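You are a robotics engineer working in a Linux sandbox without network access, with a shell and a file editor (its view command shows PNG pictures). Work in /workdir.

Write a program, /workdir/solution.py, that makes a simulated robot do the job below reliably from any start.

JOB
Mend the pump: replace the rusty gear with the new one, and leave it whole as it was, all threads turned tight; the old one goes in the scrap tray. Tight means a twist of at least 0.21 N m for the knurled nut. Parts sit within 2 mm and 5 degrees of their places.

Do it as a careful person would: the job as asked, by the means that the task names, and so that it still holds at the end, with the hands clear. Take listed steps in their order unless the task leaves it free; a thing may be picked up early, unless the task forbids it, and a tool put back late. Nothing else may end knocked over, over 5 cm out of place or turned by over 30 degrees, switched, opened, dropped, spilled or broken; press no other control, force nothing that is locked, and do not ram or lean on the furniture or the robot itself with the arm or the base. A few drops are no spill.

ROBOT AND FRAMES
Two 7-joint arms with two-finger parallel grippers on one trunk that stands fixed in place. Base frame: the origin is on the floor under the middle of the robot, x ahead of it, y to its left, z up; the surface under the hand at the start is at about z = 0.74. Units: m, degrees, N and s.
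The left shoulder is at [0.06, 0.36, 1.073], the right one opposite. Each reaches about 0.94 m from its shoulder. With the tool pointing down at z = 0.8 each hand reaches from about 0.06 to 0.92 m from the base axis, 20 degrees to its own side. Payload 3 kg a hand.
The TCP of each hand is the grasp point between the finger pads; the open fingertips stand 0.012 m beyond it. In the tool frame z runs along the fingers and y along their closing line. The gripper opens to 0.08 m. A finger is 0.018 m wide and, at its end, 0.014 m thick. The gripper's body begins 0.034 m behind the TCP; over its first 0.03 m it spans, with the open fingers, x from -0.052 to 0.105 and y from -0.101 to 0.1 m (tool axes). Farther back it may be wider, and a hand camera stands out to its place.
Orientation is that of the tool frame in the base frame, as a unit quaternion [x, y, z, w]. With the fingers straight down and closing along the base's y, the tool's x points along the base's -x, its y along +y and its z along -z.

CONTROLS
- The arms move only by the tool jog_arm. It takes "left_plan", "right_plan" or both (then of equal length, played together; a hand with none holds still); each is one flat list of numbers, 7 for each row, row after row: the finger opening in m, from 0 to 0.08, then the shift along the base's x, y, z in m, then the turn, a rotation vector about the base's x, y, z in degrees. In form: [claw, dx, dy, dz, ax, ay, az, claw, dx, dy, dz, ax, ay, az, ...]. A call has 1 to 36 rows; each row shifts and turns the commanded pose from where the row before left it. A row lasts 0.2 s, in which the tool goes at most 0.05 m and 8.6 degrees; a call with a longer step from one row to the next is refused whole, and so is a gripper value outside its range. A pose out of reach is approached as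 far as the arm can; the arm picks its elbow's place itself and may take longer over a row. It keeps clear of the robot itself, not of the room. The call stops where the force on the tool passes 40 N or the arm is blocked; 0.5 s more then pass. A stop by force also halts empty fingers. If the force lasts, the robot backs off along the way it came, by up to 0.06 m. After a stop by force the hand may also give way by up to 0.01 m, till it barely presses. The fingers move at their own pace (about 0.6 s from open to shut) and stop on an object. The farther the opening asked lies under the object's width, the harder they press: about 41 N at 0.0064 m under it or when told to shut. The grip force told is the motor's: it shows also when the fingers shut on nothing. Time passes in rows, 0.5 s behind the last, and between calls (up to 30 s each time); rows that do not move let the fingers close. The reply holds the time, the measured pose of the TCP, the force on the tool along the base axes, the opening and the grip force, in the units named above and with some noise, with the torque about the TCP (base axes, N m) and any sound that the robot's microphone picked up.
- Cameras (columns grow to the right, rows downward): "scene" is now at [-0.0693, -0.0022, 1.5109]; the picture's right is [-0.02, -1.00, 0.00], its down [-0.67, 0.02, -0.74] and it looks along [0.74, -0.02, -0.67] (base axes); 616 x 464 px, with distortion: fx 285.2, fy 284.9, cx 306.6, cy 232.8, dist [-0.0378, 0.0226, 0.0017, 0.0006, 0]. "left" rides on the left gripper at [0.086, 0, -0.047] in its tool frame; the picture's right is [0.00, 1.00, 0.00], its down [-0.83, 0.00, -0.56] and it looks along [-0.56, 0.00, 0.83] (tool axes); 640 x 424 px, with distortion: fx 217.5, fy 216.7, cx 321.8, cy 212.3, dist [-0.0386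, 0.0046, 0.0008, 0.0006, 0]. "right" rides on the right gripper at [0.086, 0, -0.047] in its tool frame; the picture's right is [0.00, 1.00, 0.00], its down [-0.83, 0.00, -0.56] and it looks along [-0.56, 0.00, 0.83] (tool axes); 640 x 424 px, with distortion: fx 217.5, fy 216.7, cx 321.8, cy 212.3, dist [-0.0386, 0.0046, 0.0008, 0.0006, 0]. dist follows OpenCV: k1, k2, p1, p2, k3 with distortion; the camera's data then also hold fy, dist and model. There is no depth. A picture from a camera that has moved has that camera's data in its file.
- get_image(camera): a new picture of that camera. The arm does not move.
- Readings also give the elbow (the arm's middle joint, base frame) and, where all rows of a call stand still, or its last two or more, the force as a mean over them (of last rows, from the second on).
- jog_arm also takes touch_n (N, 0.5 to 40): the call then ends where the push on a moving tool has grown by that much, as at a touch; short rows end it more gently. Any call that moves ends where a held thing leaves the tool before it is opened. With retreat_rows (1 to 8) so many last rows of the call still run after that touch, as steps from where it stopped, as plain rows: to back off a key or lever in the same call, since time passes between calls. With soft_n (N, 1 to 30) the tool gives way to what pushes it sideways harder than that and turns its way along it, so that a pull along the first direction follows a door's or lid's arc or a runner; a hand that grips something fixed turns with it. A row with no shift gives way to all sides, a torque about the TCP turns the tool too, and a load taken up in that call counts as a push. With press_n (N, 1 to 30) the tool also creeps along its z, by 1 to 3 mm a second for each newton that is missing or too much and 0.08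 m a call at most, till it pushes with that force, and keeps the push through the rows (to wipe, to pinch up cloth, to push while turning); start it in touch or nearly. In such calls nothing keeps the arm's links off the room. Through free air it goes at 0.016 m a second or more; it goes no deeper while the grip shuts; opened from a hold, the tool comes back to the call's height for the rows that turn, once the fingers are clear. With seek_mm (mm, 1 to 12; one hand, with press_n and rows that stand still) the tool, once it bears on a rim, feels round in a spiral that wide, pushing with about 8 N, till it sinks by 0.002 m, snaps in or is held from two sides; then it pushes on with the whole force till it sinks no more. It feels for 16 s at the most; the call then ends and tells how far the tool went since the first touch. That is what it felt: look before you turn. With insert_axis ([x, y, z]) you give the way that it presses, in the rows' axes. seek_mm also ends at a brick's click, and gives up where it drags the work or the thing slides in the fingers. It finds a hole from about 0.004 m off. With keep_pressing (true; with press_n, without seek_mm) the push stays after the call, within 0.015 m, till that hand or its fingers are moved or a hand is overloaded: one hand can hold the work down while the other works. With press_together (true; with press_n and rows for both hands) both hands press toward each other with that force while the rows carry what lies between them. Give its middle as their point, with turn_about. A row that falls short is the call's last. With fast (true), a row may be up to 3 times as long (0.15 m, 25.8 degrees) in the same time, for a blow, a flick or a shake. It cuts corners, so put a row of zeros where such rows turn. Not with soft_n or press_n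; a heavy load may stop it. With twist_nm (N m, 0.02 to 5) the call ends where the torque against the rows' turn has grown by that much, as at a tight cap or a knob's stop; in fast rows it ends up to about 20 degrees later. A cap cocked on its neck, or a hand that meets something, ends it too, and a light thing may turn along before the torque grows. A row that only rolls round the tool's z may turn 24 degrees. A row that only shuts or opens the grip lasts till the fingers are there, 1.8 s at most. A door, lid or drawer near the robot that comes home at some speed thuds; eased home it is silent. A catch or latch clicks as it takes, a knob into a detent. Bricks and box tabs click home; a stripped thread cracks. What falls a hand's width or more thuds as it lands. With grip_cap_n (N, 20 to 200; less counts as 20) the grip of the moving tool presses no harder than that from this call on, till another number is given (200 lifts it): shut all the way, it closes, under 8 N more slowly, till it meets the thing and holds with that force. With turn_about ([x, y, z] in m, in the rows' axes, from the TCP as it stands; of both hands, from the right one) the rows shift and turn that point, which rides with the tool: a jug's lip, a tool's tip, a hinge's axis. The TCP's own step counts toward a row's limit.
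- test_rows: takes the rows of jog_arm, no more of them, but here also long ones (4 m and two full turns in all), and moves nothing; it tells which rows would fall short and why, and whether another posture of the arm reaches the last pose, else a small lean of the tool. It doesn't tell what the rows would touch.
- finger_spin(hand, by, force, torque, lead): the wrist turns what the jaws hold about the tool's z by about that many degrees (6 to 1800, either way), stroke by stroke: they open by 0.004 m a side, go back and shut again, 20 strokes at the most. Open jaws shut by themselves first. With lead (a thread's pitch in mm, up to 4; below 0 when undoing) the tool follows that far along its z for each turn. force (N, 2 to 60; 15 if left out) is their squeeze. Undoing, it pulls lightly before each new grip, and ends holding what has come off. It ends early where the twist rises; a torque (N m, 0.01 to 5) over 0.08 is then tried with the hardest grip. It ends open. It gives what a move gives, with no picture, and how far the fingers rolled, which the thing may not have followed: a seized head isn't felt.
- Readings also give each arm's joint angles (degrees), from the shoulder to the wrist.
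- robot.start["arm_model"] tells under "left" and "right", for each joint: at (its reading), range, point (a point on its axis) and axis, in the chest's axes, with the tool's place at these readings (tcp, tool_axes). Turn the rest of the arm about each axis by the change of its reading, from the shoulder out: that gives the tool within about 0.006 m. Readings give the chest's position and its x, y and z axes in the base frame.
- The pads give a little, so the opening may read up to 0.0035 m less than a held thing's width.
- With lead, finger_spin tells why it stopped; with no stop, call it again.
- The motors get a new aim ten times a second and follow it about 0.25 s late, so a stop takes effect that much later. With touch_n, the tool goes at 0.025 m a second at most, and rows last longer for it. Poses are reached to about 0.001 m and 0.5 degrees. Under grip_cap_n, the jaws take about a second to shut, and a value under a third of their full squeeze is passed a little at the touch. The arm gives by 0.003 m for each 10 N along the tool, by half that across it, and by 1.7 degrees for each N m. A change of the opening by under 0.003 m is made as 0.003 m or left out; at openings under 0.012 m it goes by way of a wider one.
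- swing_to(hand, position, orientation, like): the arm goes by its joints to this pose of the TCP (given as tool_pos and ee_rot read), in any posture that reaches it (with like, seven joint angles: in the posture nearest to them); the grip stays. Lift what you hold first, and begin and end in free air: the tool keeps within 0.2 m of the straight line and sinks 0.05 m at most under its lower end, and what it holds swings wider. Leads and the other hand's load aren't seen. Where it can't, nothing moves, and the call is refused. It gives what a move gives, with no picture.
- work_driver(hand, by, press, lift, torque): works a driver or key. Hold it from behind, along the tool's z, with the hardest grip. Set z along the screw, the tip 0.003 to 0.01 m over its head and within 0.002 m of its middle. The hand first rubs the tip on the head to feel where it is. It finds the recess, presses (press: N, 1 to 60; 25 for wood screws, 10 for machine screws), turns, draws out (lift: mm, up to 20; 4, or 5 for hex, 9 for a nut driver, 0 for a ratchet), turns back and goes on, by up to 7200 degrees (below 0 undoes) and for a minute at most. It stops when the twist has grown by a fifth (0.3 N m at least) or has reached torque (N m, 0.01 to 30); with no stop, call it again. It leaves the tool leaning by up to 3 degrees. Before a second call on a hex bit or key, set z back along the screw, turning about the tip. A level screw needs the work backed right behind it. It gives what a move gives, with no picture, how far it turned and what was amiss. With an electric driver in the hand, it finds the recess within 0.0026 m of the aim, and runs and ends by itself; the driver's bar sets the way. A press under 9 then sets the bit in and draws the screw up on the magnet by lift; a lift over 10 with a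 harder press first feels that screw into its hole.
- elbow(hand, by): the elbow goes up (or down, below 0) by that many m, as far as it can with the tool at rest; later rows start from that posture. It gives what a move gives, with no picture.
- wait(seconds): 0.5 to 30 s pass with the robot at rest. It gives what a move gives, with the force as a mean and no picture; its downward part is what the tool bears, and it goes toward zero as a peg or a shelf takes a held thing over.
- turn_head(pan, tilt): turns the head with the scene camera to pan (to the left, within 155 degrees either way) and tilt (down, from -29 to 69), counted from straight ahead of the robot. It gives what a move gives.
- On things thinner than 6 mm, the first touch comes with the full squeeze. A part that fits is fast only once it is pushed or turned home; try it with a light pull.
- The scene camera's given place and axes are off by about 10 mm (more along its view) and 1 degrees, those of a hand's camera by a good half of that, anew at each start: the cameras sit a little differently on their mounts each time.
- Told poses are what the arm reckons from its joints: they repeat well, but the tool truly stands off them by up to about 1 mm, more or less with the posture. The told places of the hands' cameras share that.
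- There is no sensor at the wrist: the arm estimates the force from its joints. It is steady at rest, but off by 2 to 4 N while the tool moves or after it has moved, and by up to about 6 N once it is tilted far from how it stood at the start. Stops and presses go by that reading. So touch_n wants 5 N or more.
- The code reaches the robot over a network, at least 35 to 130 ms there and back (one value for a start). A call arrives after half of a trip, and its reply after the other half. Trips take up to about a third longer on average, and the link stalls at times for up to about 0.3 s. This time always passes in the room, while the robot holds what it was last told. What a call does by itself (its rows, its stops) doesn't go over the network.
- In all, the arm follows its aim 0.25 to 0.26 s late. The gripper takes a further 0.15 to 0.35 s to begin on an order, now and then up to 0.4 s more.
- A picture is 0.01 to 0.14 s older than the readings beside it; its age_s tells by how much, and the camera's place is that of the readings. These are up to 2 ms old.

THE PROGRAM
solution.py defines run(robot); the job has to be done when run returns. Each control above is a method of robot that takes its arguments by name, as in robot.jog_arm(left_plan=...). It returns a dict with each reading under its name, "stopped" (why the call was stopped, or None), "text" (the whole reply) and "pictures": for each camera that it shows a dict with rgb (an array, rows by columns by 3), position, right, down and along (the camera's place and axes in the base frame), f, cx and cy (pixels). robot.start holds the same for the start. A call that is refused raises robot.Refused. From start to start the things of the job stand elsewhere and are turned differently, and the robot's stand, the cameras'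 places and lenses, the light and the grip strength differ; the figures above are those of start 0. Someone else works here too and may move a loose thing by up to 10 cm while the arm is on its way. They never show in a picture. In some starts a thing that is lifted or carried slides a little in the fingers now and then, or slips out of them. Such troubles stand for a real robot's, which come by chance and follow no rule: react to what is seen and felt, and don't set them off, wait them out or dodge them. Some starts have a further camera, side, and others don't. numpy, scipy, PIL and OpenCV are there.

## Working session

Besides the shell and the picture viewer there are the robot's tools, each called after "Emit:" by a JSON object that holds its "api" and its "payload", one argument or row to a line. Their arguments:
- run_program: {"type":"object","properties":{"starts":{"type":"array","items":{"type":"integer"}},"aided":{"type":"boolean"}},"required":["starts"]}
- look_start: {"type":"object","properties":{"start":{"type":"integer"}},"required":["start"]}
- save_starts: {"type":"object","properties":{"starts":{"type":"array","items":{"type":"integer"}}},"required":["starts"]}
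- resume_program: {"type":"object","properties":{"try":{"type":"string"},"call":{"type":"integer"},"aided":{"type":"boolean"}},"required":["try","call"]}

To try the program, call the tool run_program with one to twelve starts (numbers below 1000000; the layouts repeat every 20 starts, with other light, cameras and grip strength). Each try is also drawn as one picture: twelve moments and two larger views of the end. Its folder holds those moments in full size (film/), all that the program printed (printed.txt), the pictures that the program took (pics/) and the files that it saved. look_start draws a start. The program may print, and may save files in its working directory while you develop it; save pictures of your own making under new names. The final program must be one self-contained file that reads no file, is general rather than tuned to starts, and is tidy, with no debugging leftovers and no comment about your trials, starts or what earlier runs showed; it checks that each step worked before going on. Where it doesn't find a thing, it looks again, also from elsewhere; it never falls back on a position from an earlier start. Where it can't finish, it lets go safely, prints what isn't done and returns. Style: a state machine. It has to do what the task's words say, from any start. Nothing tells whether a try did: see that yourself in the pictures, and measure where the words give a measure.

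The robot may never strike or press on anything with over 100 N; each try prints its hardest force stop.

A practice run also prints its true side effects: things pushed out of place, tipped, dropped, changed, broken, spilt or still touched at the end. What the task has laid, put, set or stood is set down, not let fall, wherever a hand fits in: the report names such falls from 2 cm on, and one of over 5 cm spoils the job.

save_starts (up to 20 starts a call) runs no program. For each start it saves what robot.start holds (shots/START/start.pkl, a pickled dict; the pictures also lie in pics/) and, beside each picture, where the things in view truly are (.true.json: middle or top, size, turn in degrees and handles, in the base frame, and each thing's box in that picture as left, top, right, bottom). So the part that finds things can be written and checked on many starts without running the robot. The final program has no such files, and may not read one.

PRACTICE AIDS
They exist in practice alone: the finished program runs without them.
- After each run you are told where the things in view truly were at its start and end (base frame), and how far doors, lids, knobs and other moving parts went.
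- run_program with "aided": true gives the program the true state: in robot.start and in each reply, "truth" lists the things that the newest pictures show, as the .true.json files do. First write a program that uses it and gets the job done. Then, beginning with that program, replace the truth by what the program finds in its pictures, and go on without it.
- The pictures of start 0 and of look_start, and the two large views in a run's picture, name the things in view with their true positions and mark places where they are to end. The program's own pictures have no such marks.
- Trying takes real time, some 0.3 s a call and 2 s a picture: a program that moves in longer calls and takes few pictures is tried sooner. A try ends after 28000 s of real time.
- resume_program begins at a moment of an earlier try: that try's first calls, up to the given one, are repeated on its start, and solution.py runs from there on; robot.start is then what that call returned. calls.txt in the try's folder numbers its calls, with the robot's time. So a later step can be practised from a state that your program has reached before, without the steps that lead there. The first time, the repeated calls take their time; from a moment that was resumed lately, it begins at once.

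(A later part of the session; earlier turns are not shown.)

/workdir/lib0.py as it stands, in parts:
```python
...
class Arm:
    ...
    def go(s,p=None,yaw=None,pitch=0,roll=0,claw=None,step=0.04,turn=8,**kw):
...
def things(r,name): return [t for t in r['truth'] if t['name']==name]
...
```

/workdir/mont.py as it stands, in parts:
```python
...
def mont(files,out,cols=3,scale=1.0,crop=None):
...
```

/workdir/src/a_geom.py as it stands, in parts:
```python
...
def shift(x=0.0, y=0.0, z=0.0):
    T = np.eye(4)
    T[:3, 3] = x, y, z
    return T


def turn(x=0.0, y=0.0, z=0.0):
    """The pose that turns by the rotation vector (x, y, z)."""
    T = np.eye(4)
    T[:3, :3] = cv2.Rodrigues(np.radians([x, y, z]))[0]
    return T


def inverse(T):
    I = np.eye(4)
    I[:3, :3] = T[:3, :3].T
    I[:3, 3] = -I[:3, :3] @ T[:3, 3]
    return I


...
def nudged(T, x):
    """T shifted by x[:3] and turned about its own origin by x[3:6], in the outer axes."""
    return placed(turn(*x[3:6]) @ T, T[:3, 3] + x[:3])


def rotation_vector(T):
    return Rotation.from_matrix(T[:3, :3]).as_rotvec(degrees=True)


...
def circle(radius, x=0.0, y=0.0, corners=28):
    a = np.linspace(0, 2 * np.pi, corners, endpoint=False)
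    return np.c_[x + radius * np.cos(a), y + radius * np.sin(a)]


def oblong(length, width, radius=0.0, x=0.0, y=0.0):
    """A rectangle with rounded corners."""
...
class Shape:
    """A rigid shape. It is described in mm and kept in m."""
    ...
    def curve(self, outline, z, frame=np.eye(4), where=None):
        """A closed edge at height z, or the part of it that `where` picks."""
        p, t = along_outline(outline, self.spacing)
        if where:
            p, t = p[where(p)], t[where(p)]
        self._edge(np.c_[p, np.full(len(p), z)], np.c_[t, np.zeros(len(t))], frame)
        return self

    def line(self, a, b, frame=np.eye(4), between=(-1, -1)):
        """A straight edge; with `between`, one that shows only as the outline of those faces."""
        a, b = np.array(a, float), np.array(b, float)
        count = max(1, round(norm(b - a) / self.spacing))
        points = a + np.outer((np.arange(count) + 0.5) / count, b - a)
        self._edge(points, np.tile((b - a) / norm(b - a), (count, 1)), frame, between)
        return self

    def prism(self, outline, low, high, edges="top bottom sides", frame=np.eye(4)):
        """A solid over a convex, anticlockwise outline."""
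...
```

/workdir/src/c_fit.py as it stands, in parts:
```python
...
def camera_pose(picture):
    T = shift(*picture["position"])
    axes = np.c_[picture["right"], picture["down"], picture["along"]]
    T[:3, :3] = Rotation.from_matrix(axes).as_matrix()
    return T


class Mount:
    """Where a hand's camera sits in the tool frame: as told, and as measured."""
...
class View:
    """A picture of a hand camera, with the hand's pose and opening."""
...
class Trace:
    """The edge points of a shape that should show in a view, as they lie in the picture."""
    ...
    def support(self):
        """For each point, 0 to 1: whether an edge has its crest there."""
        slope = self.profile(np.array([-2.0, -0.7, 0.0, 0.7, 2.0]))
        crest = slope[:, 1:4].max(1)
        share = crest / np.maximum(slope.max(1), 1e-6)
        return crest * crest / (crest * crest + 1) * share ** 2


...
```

```bash
cd /workdir && cat lib0.py mont.py mv.py; nproc; free -g; python3 -c "import numpy, scipy, cv2; print(numpy.__version__, scipy.__version__, cv2.__version__)"
```

```text
import numpy as np, math, pickle
from scipy.spatial.transform import Rotation as Rot
DOWN = Rot.from_quat([0,1,0,0])
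def rz(a): return Rot.from_euler('z',a,degrees=True)
def ori(yaw=0,pitch=0,roll=0):
    return rz(yaw)*Rot.from_euler('y',-pitch,degrees=True)*Rot.from_euler('x',roll,degrees=True)*DOWN
def split(R):
    # R = lean * rz(yaw) * DOWN
    z=R.apply([0,0,1]); ax=np.cross([0,0,-1],z); s=np.linalg.norm(ax)
    lean=ax/s*math.atan2(s,-z[2]) if s>1e-9 else np.zeros(3)
    return (Rot.from_rotvec(-lean)*R*DOWN.inv()).as_rotvec(degrees=True)[2],lean
class Arm:
    def __init__(s,robot,hand):
        s.r=robot; s.h=hand; s.last=robot.start; s.claw=0.08
        s.sync()
        s.claw=min(0.08,s.last[hand+'_finger_gap']+0.0001) if s.last[hand+'_gripper_force']<3 else 0.0
    def sync(s):
        s.p=np.array(s.last[s.h+'_tool_pos']); s.R=Rot.from_quat(s.last[s.h+'_ee_rot'])
    @property
    def pos(s): return np.array(s.last[s.h+'_tool_pos'])
    @property
    def rot(s): return Rot.from_quat(s.last[s.h+'_ee_rot'])
    @property
    def F(s): return np.array(s.last[s.h+'_contact_force'])
    @property
    def gap(s): return s.last[s.h+'_finger_gap']
    @property
    def yaw(s):
        q=s.last[s.h+'_joint angles']; est=(q[0]+q[2]-q[6])*(1 if s.h=='right' else -1)
        y,_=split(s.rot); return y+360*round((est-y)/360)
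    def show(s,tag=''):
        l=s.last;h=s.h
        print(f"[{tag}] t={l['time']} p={l[h+'_tool_pos']} yaw={s.yaw:.1f} lean={np.degrees(split(s.rot)[1][:2]).round(1)} F={l[h+'_contact_force']} T={l[h+'_wrist_torque']} gap={l[h+'_finger_gap']} gf={l[h+'_gripper_force']}")
        extra=[x for x in l['text'].split('\n') if not x.startswith(('time','left_','right_','chest','head pan','right joints','left joints'))]
        if extra: print('     ',' | '.join(extra)[:260])
    def jog(s,rows,**kw):
        s.last=s.r.jog_arm(**{s.h+'_plan':[float(x) for r in rows for x in r]},**kw); return s.last
    def go(s,p=None,yaw=None,pitch=0,roll=0,claw=None,step=0.04,turn=8,**kw):
        s.sync()
        p=s.p if p is None else np.array(p,float)
        y0=s.yaw; l0=split(s.R)[1]
        if yaw is None: y1,l1=y0,l0
        else:
            y1,l1=split(ori(yaw,pitch,roll)); y1+=360*round((yaw-y1)/360)
        if claw is not None: s.claw=claw
        d=p-s.p
        n=max(1,math.ceil(np.linalg.norm(d)/step),math.ceil(math.hypot(y1-y0,np.degrees(np.linalg.norm(l1-l0)))/turn))
        Rs=[Rot.from_rotvec(l0+(l1-l0)*k/n)*rz(y0+(y1-y0)*k/n)*DOWN for k in range(n+1)]
        rows=[[s.claw,*(d/n),*(Rs[k+1]*Rs[k].inv()).as_rotvec(degrees=True)] for k in range(n)]
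        while rows:
            s.jog(rows[:36],**kw); rows=rows[36:]
            if s.last['stopped']: break
        return s.last
    def grip(s,claw,**kw):
        s.claw=claw; return s.jog([[claw,0,0,0,0,0,0]],**kw)
    def pic(s,name=None,cam=None):
        r=s.r.get_image(camera=cam or s.h)
        if name: pickle.dump((s.last,r),open(name+'.pkl','wb'))
        return r
def things(r,name): return [t for t in r['truth'] if t['name']==name]
def tell(r,*names):
    for t in r['truth']:
        if any(n in t['name'] for n in names): print('    *',t['name'],t.get('centre'),t['yaw'],t.get('tilt'),t.get('foot_top_z'),t['size'])
import sys,cv2,numpy as np
def mont(files,out,cols=3,scale=1.0,crop=None):
    ims=[]
    for f in files:
        im=cv2.imread(f) if isinstance(f,str) else f
        if crop: im=im[crop[1]:crop[3],crop[0]:crop[2]]
        im=cv2.resize(im,None,fx=scale,fy=scale,interpolation=cv2.INTER_CUBIC if scale>1 else cv2.INTER_AREA)
        if isinstance(f,str): cv2.putText(im,f[-32:],(3,12),0,0.4,(0,255,255),1)
        ims.append(im)
    h=max(i.shape[0] for i in ims);w=max(i.shape[1] for i in ims)
    rows=(len(ims)+cols-1)//cols
    o=np.zeros((rows*h,cols*w,3),np.uint8)
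    for k,i in enumerate(ims):
        o[k//cols*h:k//cols*h+i.shape[0],k%cols*w:k%cols*w+i.shape[1]]=i
    cv2.imwrite(out,o)
if __name__=='__main__':
    mont(sys.argv[4:],sys.argv[1],int(sys.argv[2]),float(sys.argv[3]))
import sys,cv2,glob
from mont import mont
# usage: mv.py run cols scale n1 n2 ...
run=sorted(glob.glob(f'runs/{sys.argv[1]}*'))[0]
ims=[]
for n in sys.argv[4:]:
    f=glob.glob(f'{run}/pics/{int(n):03d}_*.png')[0]
    im=cv2.imread(f)
    if 'scene' not in f: im=cv2.rotate(im,cv2.ROTATE_180)
    cv2.putText(im,n,(3,14),0,0.5,(0,255,255),1); ims.append(im)
mont(ims,'v/a.png',int(sys.argv[2]),float(sys.argv[3]))
2
               total        used        free      shared  buff/cache   available
Mem:               3           0           3           0           0           3
Swap:              0           0           0
2.3.5 1.16.1 4.12.0
```

```bash
cd /workdir && for r in runs/*; do echo $r $(ls $r/pics | grep -c png) $(ls $r | tr '\n' ' '); done; cat shots/2/pics/000_right.true.json | head -c 3500; ls runs/004_start2/pics | head
```

```text
runs/002_start0 11 calls.txt film film.png pics printed.txt solution.py
runs/003_start2 14 calls.txt film film.png pics printed.txt solution.py
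runs/004_start2 10 calls.txt film film.png pics printed.txt solution.py
runs/005_start2 18 calls.txt film film.png pics printed.txt solution.py
runs/006_start2 16 calls.txt film film.png hand0.pkl hand180.pkl hand45.pkl hand90.pkl pics printed.txt solution.py
runs/007_start2 12 calls.txt film film.png pics printed.txt solution.py
runs/008_start2 8 calls.txt film film.png pics printed.txt solution.py
runs/009_start2 13 calls.txt film film.png pics printed.txt solution.py
runs/010_start3 36 calls.txt film film.png pics printed.txt solution.py
runs/010_start5 36 calls.txt film film.png pics printed.txt solution.py
runs/011_start2 39 calls.txt film film.png pics printed.txt solution.py
{"time_s": 0.0, "things": [{"name": "drive gear", "centre": [0.63, -0.081, 0.798], "size": [0.045, 0.045, 0.079], "yaw": -90.0, "tilt": 0, "foot_top_z": [0.759, 0.838], "box": [449, 185, 466, 200]}, {"name": "new gear", "centre": [0.57, -0.302, 0.767], "size": [0.045, 0.045, 0.055], "yaw": 82.0, "tilt": 0, "foot_top_z": [0.74, 0.795], "box": [269, 115, 303, 152]}, {"name": "wear plate", "centre": [0.63, -0.1, 0.798], "size": [0.14, 0.058, 0.008], "yaw": -90.0, "tilt": 0, "foot_top_z": [0.794, 0.802], "box": [381, 161, 483, 196]}, {"name": "pump cover", "centre": [0.63, -0.1, 0.813], "size": [0.14, 0.058, 0.022], "yaw": -90.0, "tilt": 0, "foot_top_z": [0.802, 0.824], "box": [382, 162, 493, 206]}, {"name": "knurled nut", "centre": [0.63, -0.042, 0.832], "size": [0.028, 0.028, 0.032], "yaw": -90.0, "tilt": 0, "foot_top_z": [0.816, 0.848], "box": [474, 182, 507, 209]}, {"name": "knurled nut", "centre": [0.63, -0.158, 0.832], "size": [0.028, 0.028, 0.032], "yaw": -90.0, "tilt": 0, "foot_top_z": [0.816, 0.848], "box": [388, 182, 413, 210]}, {"name": "scrap", "top": [0.68, 0.2, 0.744], "size": [0.14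, 0.11], "yaw": -90.0}, {"name": "scrap tray", "centre": [0.68, 0.2, 0.755], "size": [0.15, 0.12, 0.03], "yaw": -90.0, "tilt": 0, "foot_top_z": [0.74, 0.77], "box": [521, 159, 652, 228]}, {"name": "gear block", "centre": [0.69, -0.34, 0.752], "size": [0.082, 0.064, 0.024], "yaw": -90.0, "tilt": 0, "foot_top_z": [0.74, 0.764], "box": [245, 183, 299, 221]}, {"name": "gear pump leaflet", "centre": [0.914, -0.156, 0.873], "size": [0.42, 0.193, 0.265], "yaw": -102.0, "tilt": 0, "foot_top_z": [0.74, 1.005], "box": [241, 237, 485, 433]}]}026_left.json
026_left.png
031_right.json
031_right.png
037_right.json
037_right.png
043_right.json
043_right.png
049_right.json
049_right.png
```

View /workdir/start0/pics/000_scene.png

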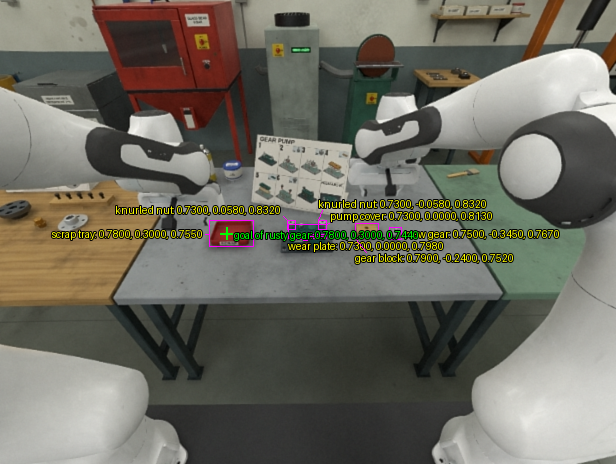

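```bash
cd /workdir && ls runs/003_start2/pics/*.png runs/005_start2/pics/*.png runs/007_start2/pics/*.png runs/009_start2/pics/*.png | xargs -n1 basename | tr '\n' ' '; python3 - <<'E'
import glob,cv2
from mont import mont
ims=[]
for f in sorted(glob.glob('runs/003_start2/pics/*right.png'))[:12]:
    im=cv2.rotate(cv2.imread(f),cv2.ROTATE_180); cv2.putText(im,f[-13:-10],(3,14),0,0.6,(0,255,255),1); ims.append(im)
mont(ims,'v/a.png',3,0.8)
E
```

```text
000_left.png 000_right.png 000_scene.png 003_right.png 007_left.png 009_right.png 012_right.png 013_left.png 016_right.png 017_left.png 020_right.png 021_left.png 024_right.png 025_left.png 039_right.png 050_right.png 055_right.png 057_right.png 059_right.png 061_right.png 064_right.png 066_right.png 069_left.png 075_right.png 077_right.png 079_right.png 081_right.png 084_right.png 090_right.png 092_right.png 094_right.png 096_right.png 143_right.png 147_right.png 152_right.png 157_right.png 162_right.png 168_right.png 173_right.png 178_right.png 183_right.png 188_right.png 193_right.png 196_right.png 189_right.png 206_right.png 210_right.png 220_right.png 222_right.png 224_right.png 229_right.png 235_right.png 240_right.png 245_right.png 250_right.png 256_right.png 261_right.png 
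```

View /workdir/v/a.png

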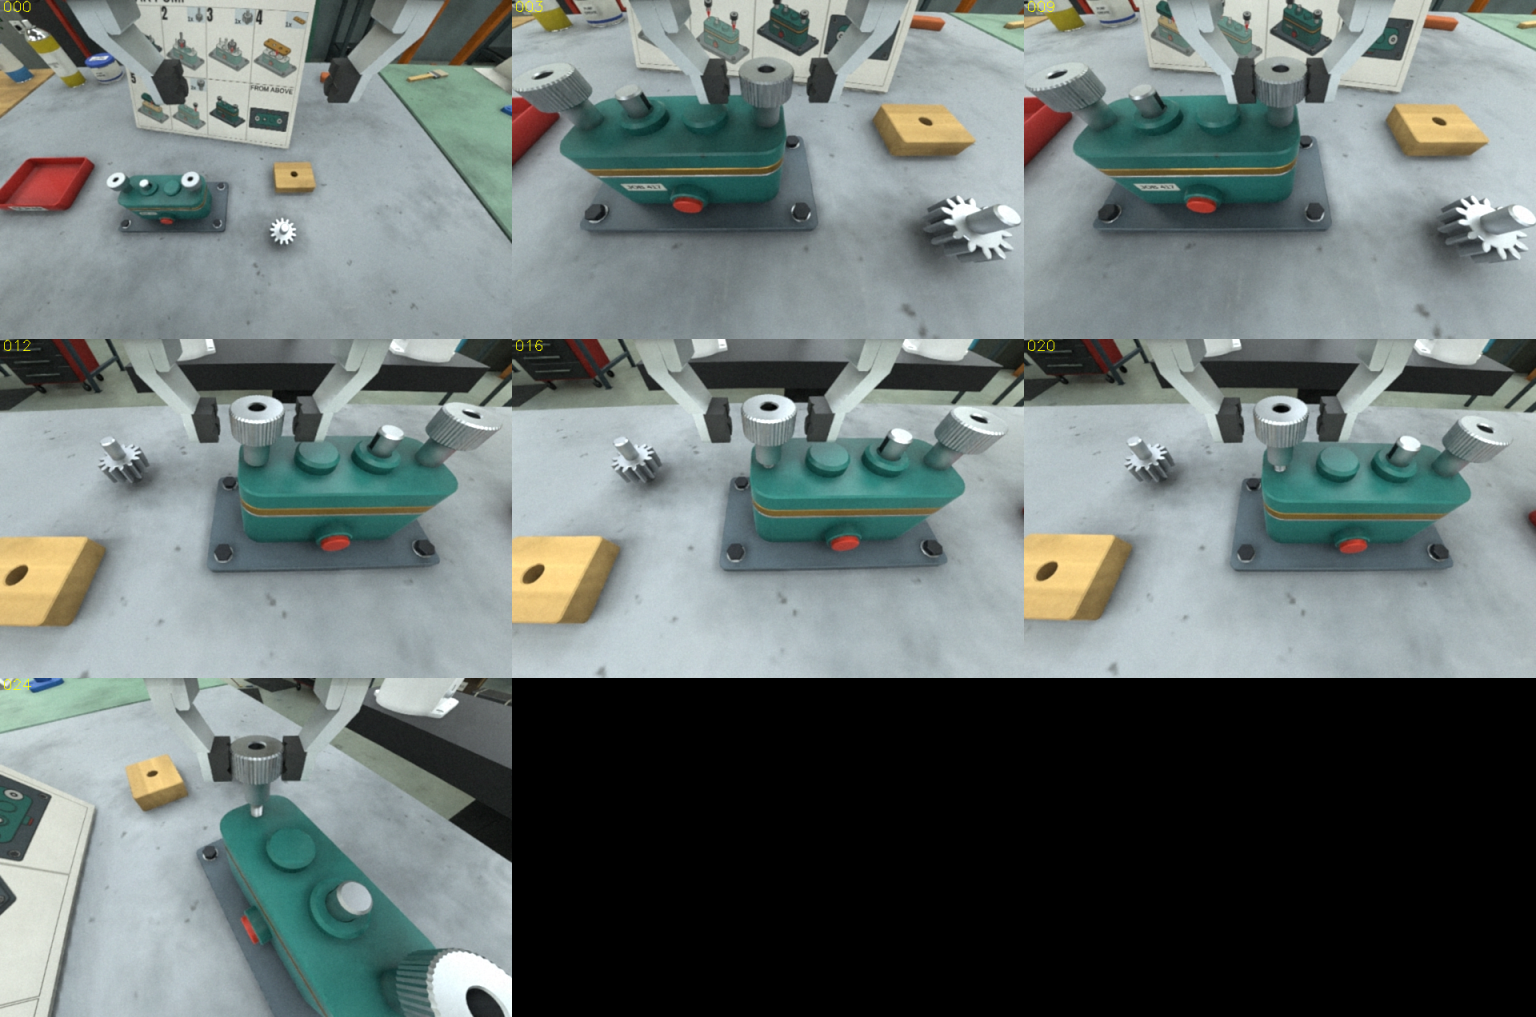

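```bash
cd /workdir && python3 - <<'E'
import glob,cv2
from mont import mont
ims=[]
fs=[f for r in ('005','006','007','008','009') for f in sorted(glob.glob(f'runs/{r}_start2/pics/*right.png'))]
print(len(fs))
for f in fs[::2][:30]:
    im=cv2.rotate(cv2.imread(f),cv2.ROTATE_180); cv2.putText(im,f[5:8]+'/'+f[-13:-10],(3,24),0,1.0,(0,255,255),2); ims.append(im)
mont(ims,'v/a.png',5,0.5)
E
cat runs/005_start2/pics/055_right.json
```

```text
62
{"position": [0.4131, 0.0182, 0.9412], "right": [-0.0105, 1.0, 0.0012], "down": [0.8274, 0.0079, 0.5615], "along": [0.5615, 0.0069, -0.8274], "f": 217.5, "cx": 321.8, "cy": 212.3, "fy": 216.7, "dist": [-0.0386, 0.0046, 0.0008, 0.0006, 0], "model": "radial", "age_s": 0.046}
```

View /workdir/v/a.png

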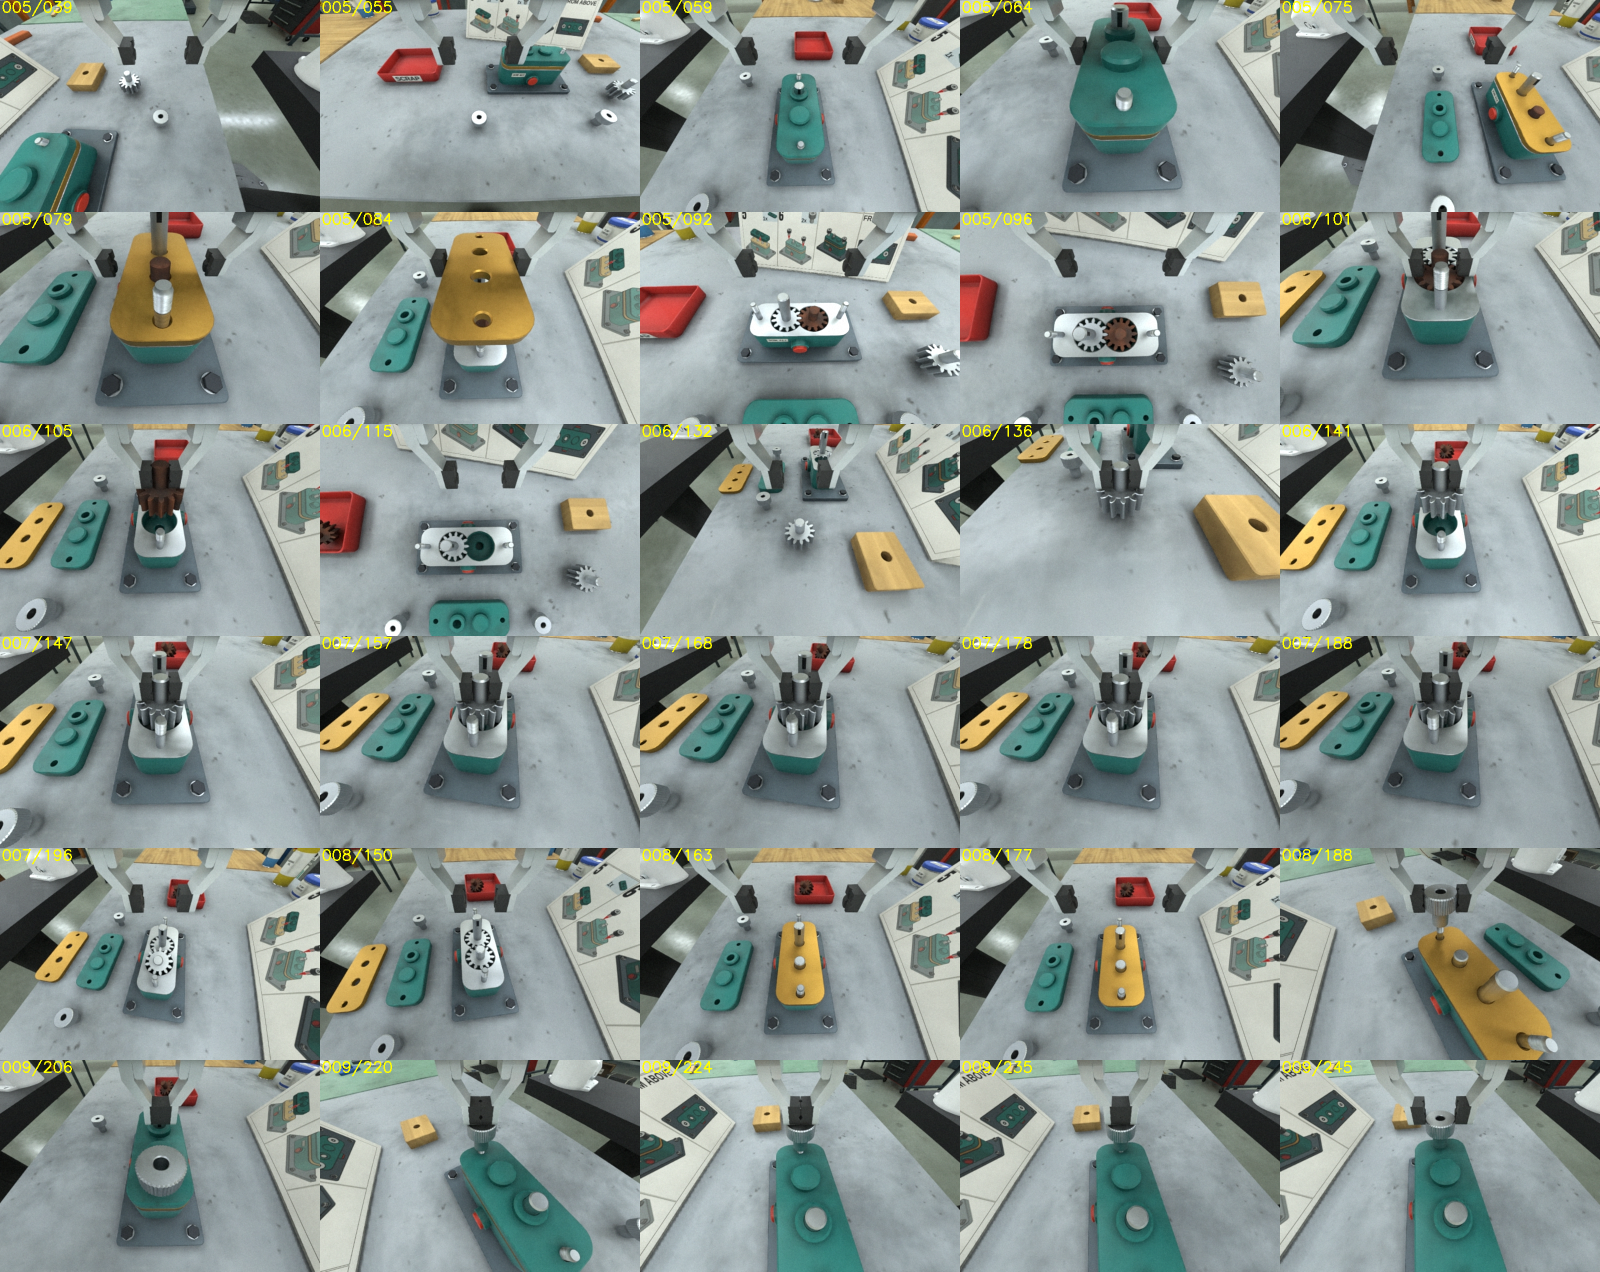

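```bash
cd /workdir && cat > src/b_models.py <<'E'
# ----------------------------------------------------------------------------
# The things of the job. Each frame has its origin at the thing's foot and z up;
# the pump's x runs along it, toward the drive gear.
# ----------------------------------------------------------------------------

TEETH = 13
TOOTH = 360 / TEETH
STUD_X, GEAR_X = 58.0, 19.5
FLANGE = oblong(140, 58, 16)


def gear_outline():
    flank = ((15.75, 9.5), (18.3, 7.9), (20.5, 5.6), (22.5, 2.4))
    tooth = [(r, -a) for r, a in flank] + [(r, a) for r, a in flank[::-1]]
    r, a = np.array([(r, a + k * TOOTH) for k in range(TEETH) for r, a in tooth]).T
    return np.c_[r * np.cos(np.radians(a)), r * np.sin(np.radians(a))]


def gear_shape(top):
    """A gear with a tooth on its x axis, a short stub below and a shaft up to `top`."""
    shape = Shape(1.3).prism(circle(7), 0, 14.5, "bottom sides").prism(circle(7), 34.5, top, "top sides")
    shape.prism(circle(19.5), 14.5, 34.5, "")
    for z in (14.5, 34.5):
        shape.curve(gear_outline(), z)
    for k in range(TEETH):
        shape.line((22.5, 0, 14.5), (22.5, 0, 34.5), turn(z=k * TOOTH))
    return shape


def casing_shape():
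    shape = Shape(2.5).prism(oblong(180, 100, 6), 0, 6).prism(FLANGE, 6, 54)
    for x in (-1, 1):
        shape.prism(circle(4, x * STUD_X, corners=16), 54, 88, "top sides")
        shape.curve(circle(23, x * GEAR_X, corners=60), 54, where=lambda p: p[:, 0] * x > 0)
        shape.prism(circle(12), 29, 36, "top sides", shift(z=28 * MM) @ turn(x=90 * x))
        shape.prism(circle(9), 36, 39, "top", shift(z=28 * MM) @ turn(x=90 * x))
        for y in (-1, 1):
            shape.prism(circle(8, x * 78, y * 38), 6, 7.5, "top")
    return shape


def plate_shape():
    shape = Shape(2.5).prism(FLANGE, 0, 8)
    for x in (-1, 1):
        shape.curve(circle(6, x * STUD_X), 8).curve(circle(9, x * GEAR_X), 8)
    return shape


def cover_shape():
    shape = Shape(2.5).prism(FLANGE, 0, 14).curve(circle(8, GEAR_X), 22)
    for x in (-1, 1):
        shape.prism(circle(13, x * GEAR_X), 14, 22).curve(circle(5, x * STUD_X), 14)
    return shape


CASING, PLATE, COVER = casing_shape(), plate_shape(), cover_shape()
GEAR, DRIVE_GEAR = gear_shape(55), gear_shape(79)
NUT = Shape(1.3).prism(circle(7.5), 0, 18, "bottom sides").prism(circle(14), 18, 32).curve(circle(4.5), 32)
PAD = Shape(1.0).prism(oblong(18, 11, y=5.5), -8, 12)


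def hand_parts(gap):
    """The hand's shapes with their poses in the tool frame."""
    return [(PAD, turn(z=a) @ shift(y=gap / 2)) for a in (0, 180)]
E
cat > dev.py <<'E'
# development helpers (not part of the solution)
import json,glob,pickle,os,sys,time
_ns={}
for _f in sorted(glob.glob('/workdir/src/*.py')):
    exec(compile(open(_f).read(),_f,'exec'),globals())
def load_pic(png):
    d=json.load(open(png[:-4]+'.json')); d['rgb']=cv2.imread(png)[:,:,::-1].copy(); return d
def tool_of(r,h):
    T=shift(*r[h+'_tool_pos']); T[:3,:3]=Rotation.from_quat(r[h+'_ee_rot']).as_matrix(); return T
def start_of(n): return pickle.load(open(f'/workdir/shots/{n}/start.pkl','rb'))
def told(n,h):
    s=start_of(n); return inverse(tool_of(s,h))@camera_pose(s['pictures'][h])
def overlay(view,items,scale=3,pad=25,crop=True,rot=True):
    im=cv2.resize(np.clip(view.rgb[:,:,::-1],0,255).astype(np.uint8),None,fx=scale,fy=scale,interpolation=cv2.INTER_CUBIC)
    allp=[]
    for shape,pose,*bl in items:
        t=Trace(view,shape,pose,bl[0] if bl else ()); s=t.support()
        for p,v in zip(t.pixels,s):
            q=((p+0.5)*scale-0.5)
            cv2.circle(im,(int(round(q[0]*8)),int(round(q[1]*8))),8,(0,int(255*min(1,2*v)),255 if v<0.5 else 0) if v<0.5 else (255,0,255),-1,cv2.LINE_AA,3)
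        allp.append(t.pixels)
    allp=np.concatenate(allp) if allp else np.zeros((0,2))
    if crop and len(allp):
        a=np.maximum(allp.min(0)-pad,0).astype(int)*scale;b=(allp.max(0)+pad).astype(int)*scale
        im=im[a[1]:b[1],a[0]:b[0]]
    return cv2.rotate(im,cv2.ROTATE_180) if rot else im
E
python3 - <<'E'
from dev import *
np.set_printoptions(precision=4,suppress=True)
print(told(2,'left'))
for a in (0,45,90,180):
    last,r=pickle.load(open(f'runs/006_start2/hand{a}.pkl','rb'))
    print(a,last['left_tool_pos'],(inverse(tool_of(last,'left'))@camera_pose(r['pictures']['left']))[:3,3])
for n in range(20): print(n,told(n,'right')[:3,3],rotation_vector(inverse(told(0,'right'))@told(n,'right')).round(2), told(n,'left')[:3,3])
E
```

```text
[[ 0.001  -0.8264 -0.5631  0.0865]
 [ 1.      0.001   0.0003  0.0007]
 [ 0.0003 -0.5631  0.8264 -0.0473]
 [ 0.      0.      0.      1.    ]]
0 [0.5495, 0.1004, 1.0395] [ 0.0864 -0.0007 -0.0483]
45 [0.5495, 0.1004, 1.0395] [ 0.0864 -0.0007 -0.0483]
90 [0.5495, 0.1004, 1.0395] [ 0.0864 -0.0007 -0.0483]
180 [0.5495, 0.1004, 1.0395] [ 0.0864 -0.0007 -0.0483]
0 [ 0.0855 -0.001  -0.0476] [0. 0. 0.] [ 0.0866 -0.0004 -0.0475]
1 [ 0.0867  0.0005 -0.0473] [-0.23  0.12  0.01] [ 0.0855  0.0012 -0.0475]
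2 [ 0.0867 -0.0001 -0.0477] [-0.14  0.14 -0.05] [ 0.0865  0.0007 -0.0473]
3 [ 0.0862 -0.0006 -0.0472] [-0.14  0.23 -0.08] [ 0.0867  0.0004 -0.0473]
4 [ 0.0864  0.0004 -0.0476] [-0.03  0.12  0.07] [ 0.0856  0.0008 -0.0477]
5 [ 0.0865  0.0001 -0.0474] [-0.2   0.07  0.06] [ 0.0859  0.0007 -0.0471]
6 [ 0.0853  0.0002 -0.0472] [-0.17  0.2  -0.03] [ 0.0851 -0.0008 -0.0477]
7 [ 0.0852 -0.001  -0.0475] [-0.1   0.14  0.13] [ 0.0863 -0.0007 -0.0475]
8 [ 0.0856 -0.0009 -0.0474] [-0.07  0.07 -0.1 ] [ 0.0869 -0.0004 -0.0471]
9 [ 0.0856  0.0009 -0.0473] [-0.08  0.1   0.  ] [ 0.0854 -0.0001 -0.0475]
10 [ 0.0851 -0.0006 -0.0476] [-0.11  0.1   0.05] [ 0.086  -0.0008 -0.0476]
11 [ 0.0851  0.0008 -0.0475] [-0.13  0.15 -0.01] [ 0.0846 -0.0005 -0.0474]
12 [ 0.0861 -0.0008 -0.0473] [-0.2   0.16 -0.04] [ 0.0865  0.0001 -0.0474]
13 [ 0.0863 -0.001  -0.0475] [-0.1   0.13  0.05] [ 0.0869  0.0004 -0.0477]
14 [ 0.0851 -0.0009 -0.0473] [-0.17  0.17 -0.04] [ 0.0862 -0.0008 -0.0475]
15 [ 0.0873  0.0001 -0.0468] [-0.21  0.17  0.07] [ 0.0858  0.0008 -0.0476]
16 [ 0.0857 -0.001  -0.0475] [-0.13  0.19 -0.05] [ 0.0865 -0.0007 -0.0473]
17 [ 0.0865 -0.0006 -0.0475] [-0.16  0.16 -0.15] [ 0.0868  0.0008 -0.0475]
18 [ 0.0861  0.0009 -0.0473] [-0.2   0.13  0.1 ] [ 0.085   0.0005 -0.0475]
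19 [ 0.085   0.0004 -0.0473] [-0.23  0.13  0.05] [ 0.085  -0.0006 -0.0474]
```

```bash
cd /workdir && cat > t_fit1.py <<'E'
from dev import *
from mont import mont
np.set_printoptions(precision=4,suppress=True,linewidth=150)
m=Mount(told(2,'right'))
P=shift(0.63,-0.10,0.74)@turn(z=90)
def V(r,n,gap=0.08): return View(load_pic(glob.glob(f'runs/{r}*/pics/{n:03d}_right.png')[0]),m,gap)
def whole(P,nuts=True):
    L=[(CASING,P),(PLATE,P@shift(z=.054)),(COVER,P@shift(z=.062)),(DRIVE_GEAR,P@shift(.0195,0,.019))]
    if nuts: L+=[(NUT,P@shift(s*.058,0,.076)) for s in (-1,1)]
    return L
views=[V('003',0),V('003',3,.04)]
views2=[V('005',55),V('005',57),V('005',59),V('005',61),V('005',64)]
def scene(x):
    m.pose=m.told@nudged(np.eye(4),x)
    out=[]
    for vs,nuts in ((views,True),(views2,False)):
        L=whole(P,nuts)
        for v in vs:
            for i,(s,T) in enumerate(L): out.append((v,s,T,L[:i]+L[i+1:]))
    return out
t=time.time()
x=fit(scene,np.zeros(6),[.005]*3+[1]*3,(9,7,5,3,2,1.5)); print(x,time.time()-t)
pickle.dump(m.pose,open('mount2.pkl','wb'))
ims=[]
for v,nuts in ((views[1],True),(views2[2],False),(views2[4],False),(views2[0],False)):
    L=whole(P,nuts); ims.append(overlay(v,[(s,T,L[:i]+L[i+1:]) for i,(s,T) in enumerate(L)],2 if len(ims)in(0,2) else 3))
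mont(ims,'v/a.png',2)
E
python3 t_fit1.py
```

```text
[ 0.001  -0.0026 -0.0014 -0.137  -0.1951  0.5889] 0.6928212642669678
```

View /workdir/v/a.png

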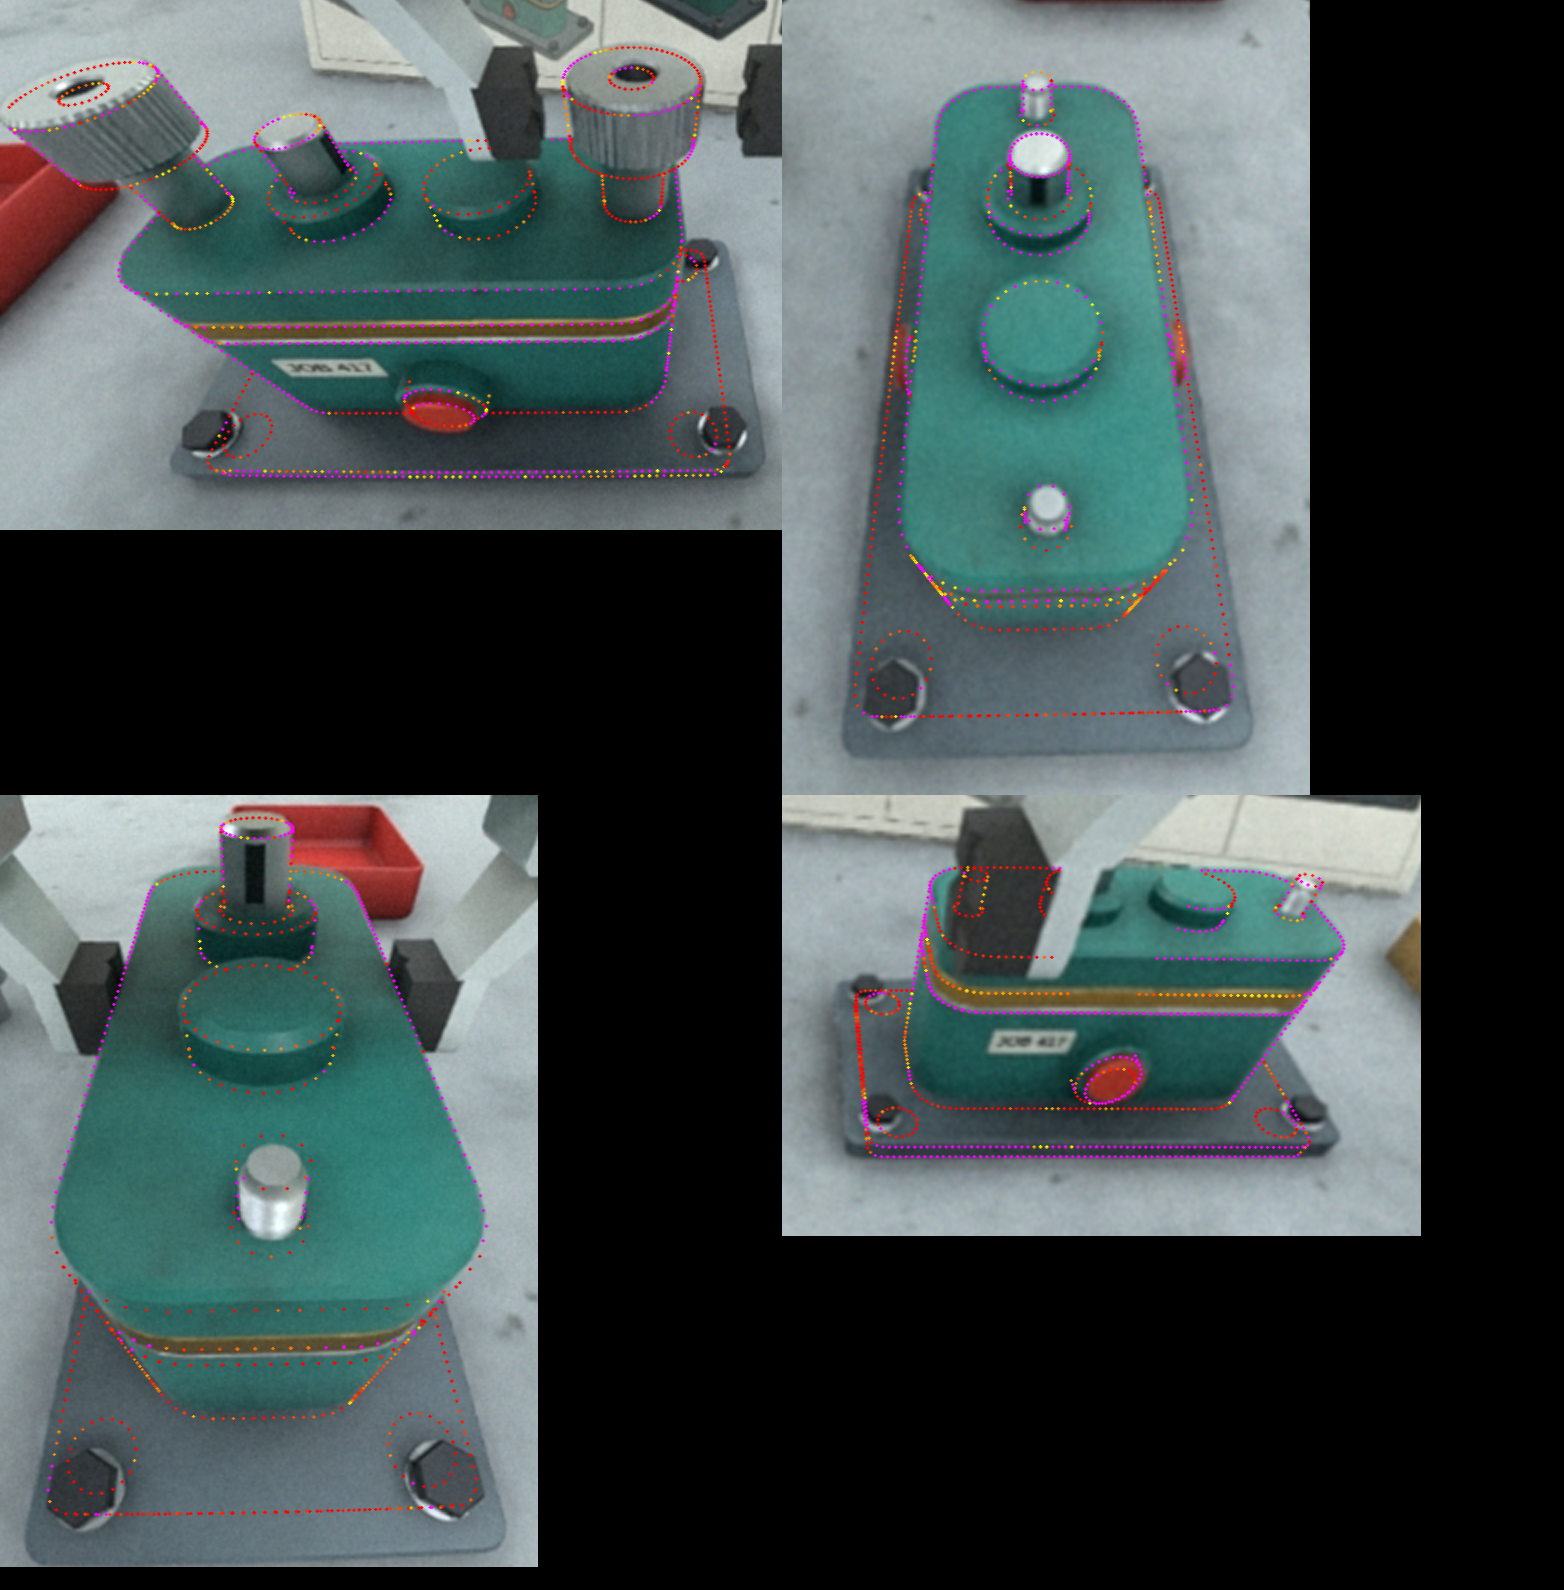

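```bash
cd /workdir && python3 - <<'E'
from dev import *
for n in range(20):
    s=start_of(n); T={}
    for f in glob.glob(f'shots/{n}/pics/*.true.json'):
        for t in json.load(open(f))['things']: T[t['name']]=t
    p=np.array(T['wear plate']['centre'][:2]); g=T['new gear']; L=T['gear pump leaflet']; tr=np.array(T['scrap tray']['centre'][:2])
    R=np.array([.06,-.36]);Lf=np.array([.06,.36]); gc=np.array(g['centre'][:2])
    a=math.radians(L['yaw']+90); nrm=np.array([math.cos(a),math.sin(a)]); d=gc-np.array(L['centre'][:2])
    print(n,p,'pump R/L %.2f %.2f'%(norm(p-R),norm(p-Lf)),'tray %.2f %.2f'%(norm(tr-R),norm(tr-Lf)),'gear',(gc-p).round(3),'%.2f %.2f'%(norm(gc-R),norm(gc-Lf)),'to leaflet foot %.3f side %.2f'%(-d@nrm-.0965,d@[-nrm[1],nrm[0]]), 'hands',np.round(s['left_tool_pos'],2),np.round(s['right_tool_pos'],2))
print(json.dumps(start_of(0)['arm_model']['right']))
E
cat > t1.py <<'E'
def run(robot):
    R=Arm(robot,'right'); L=Arm(robot,'left')
    p=np.array(things(robot.start,'wear plate')[0]['centre']); p[2]=0.74
    r=robot.test_rows(right_plan=[0.08,0,0,-0.05,0,0,0]); print({k:v for k,v in r.items() if k!='pictures'})
    r=robot.test_rows(right_plan=[0.08,0,0,-0.05,0,0,0, 0.08,0.5,0,0,0,0,0, 0.08,-0.5,0,0,0,0,0, 0.08,0,0,0,0,0,-150]); print(r['text'])
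    r=robot.test_rows(right_plan=[0.08,0,0,0,0,0,120, 0.08,0,0,0,0,0,120,0.08,0,0,0,0,0,120]); print(r['text'])
    r=robot.test_rows(right_plan=[0.08,0,0,0,0,80,0]); print(r['text'])
    r=robot.test_rows(right_plan=[0.08,-0.05,0.55,0,0,0,0]); print(r['text'])
    L.go([0.42,0.5,1.08],0)
    log=[]
    def look(d,yaw,pitch=0,claw=0.08,roll=0):
        R.go(p+d,yaw,pitch,roll,claw=claw); a=R.last
        p0=robot.get_image(camera='right')['pictures']['right'] if len(log)<3 else None
        R.last=robot.wait(seconds=0.7)
        pic=robot.get_image(camera='right')['pictures']['right']
        log.append(dict(before={k:v for k,v in a.items() if k!='pictures'},after={k:v for k,v in R.last.items() if k!='pictures'},pic=pic,p0=p0))
    look([-0.04,0,0.30],0)
    look([-0.02,0,0.17],0)
    look([0,0,0.17],-90,claw=0.05)
    look([0,0,0.17],-45,claw=0.03)
    look([0,0,0.17],45,claw=0.014)
    look([0,0,0.17],90,claw=0.0)
    look([0,0,0.17],135)
    look([0,0,0.17],180)
    look([0,0,0.17],225)
    look([0,-0.08,0.14],90)
    look([0,-0.02,0.20],90,pitch=-20)
    look([-0.08,-0.05,0.14],30,pitch=20)
    look([-0.05,0.05,0.14],-45)
    look([-0.05,-0.2,0.28],0)
    look([-0.05,0.15,0.28],0)
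    pickle.dump((robot.start,log),open('log.pkl','wb'))
E
cat lib0.py t1.py > solution.py
```

```text
Traceback (most recent call last):
  File "<stdin>", line 6, in <module>
KeyError: 'gear pump leaflet'
```

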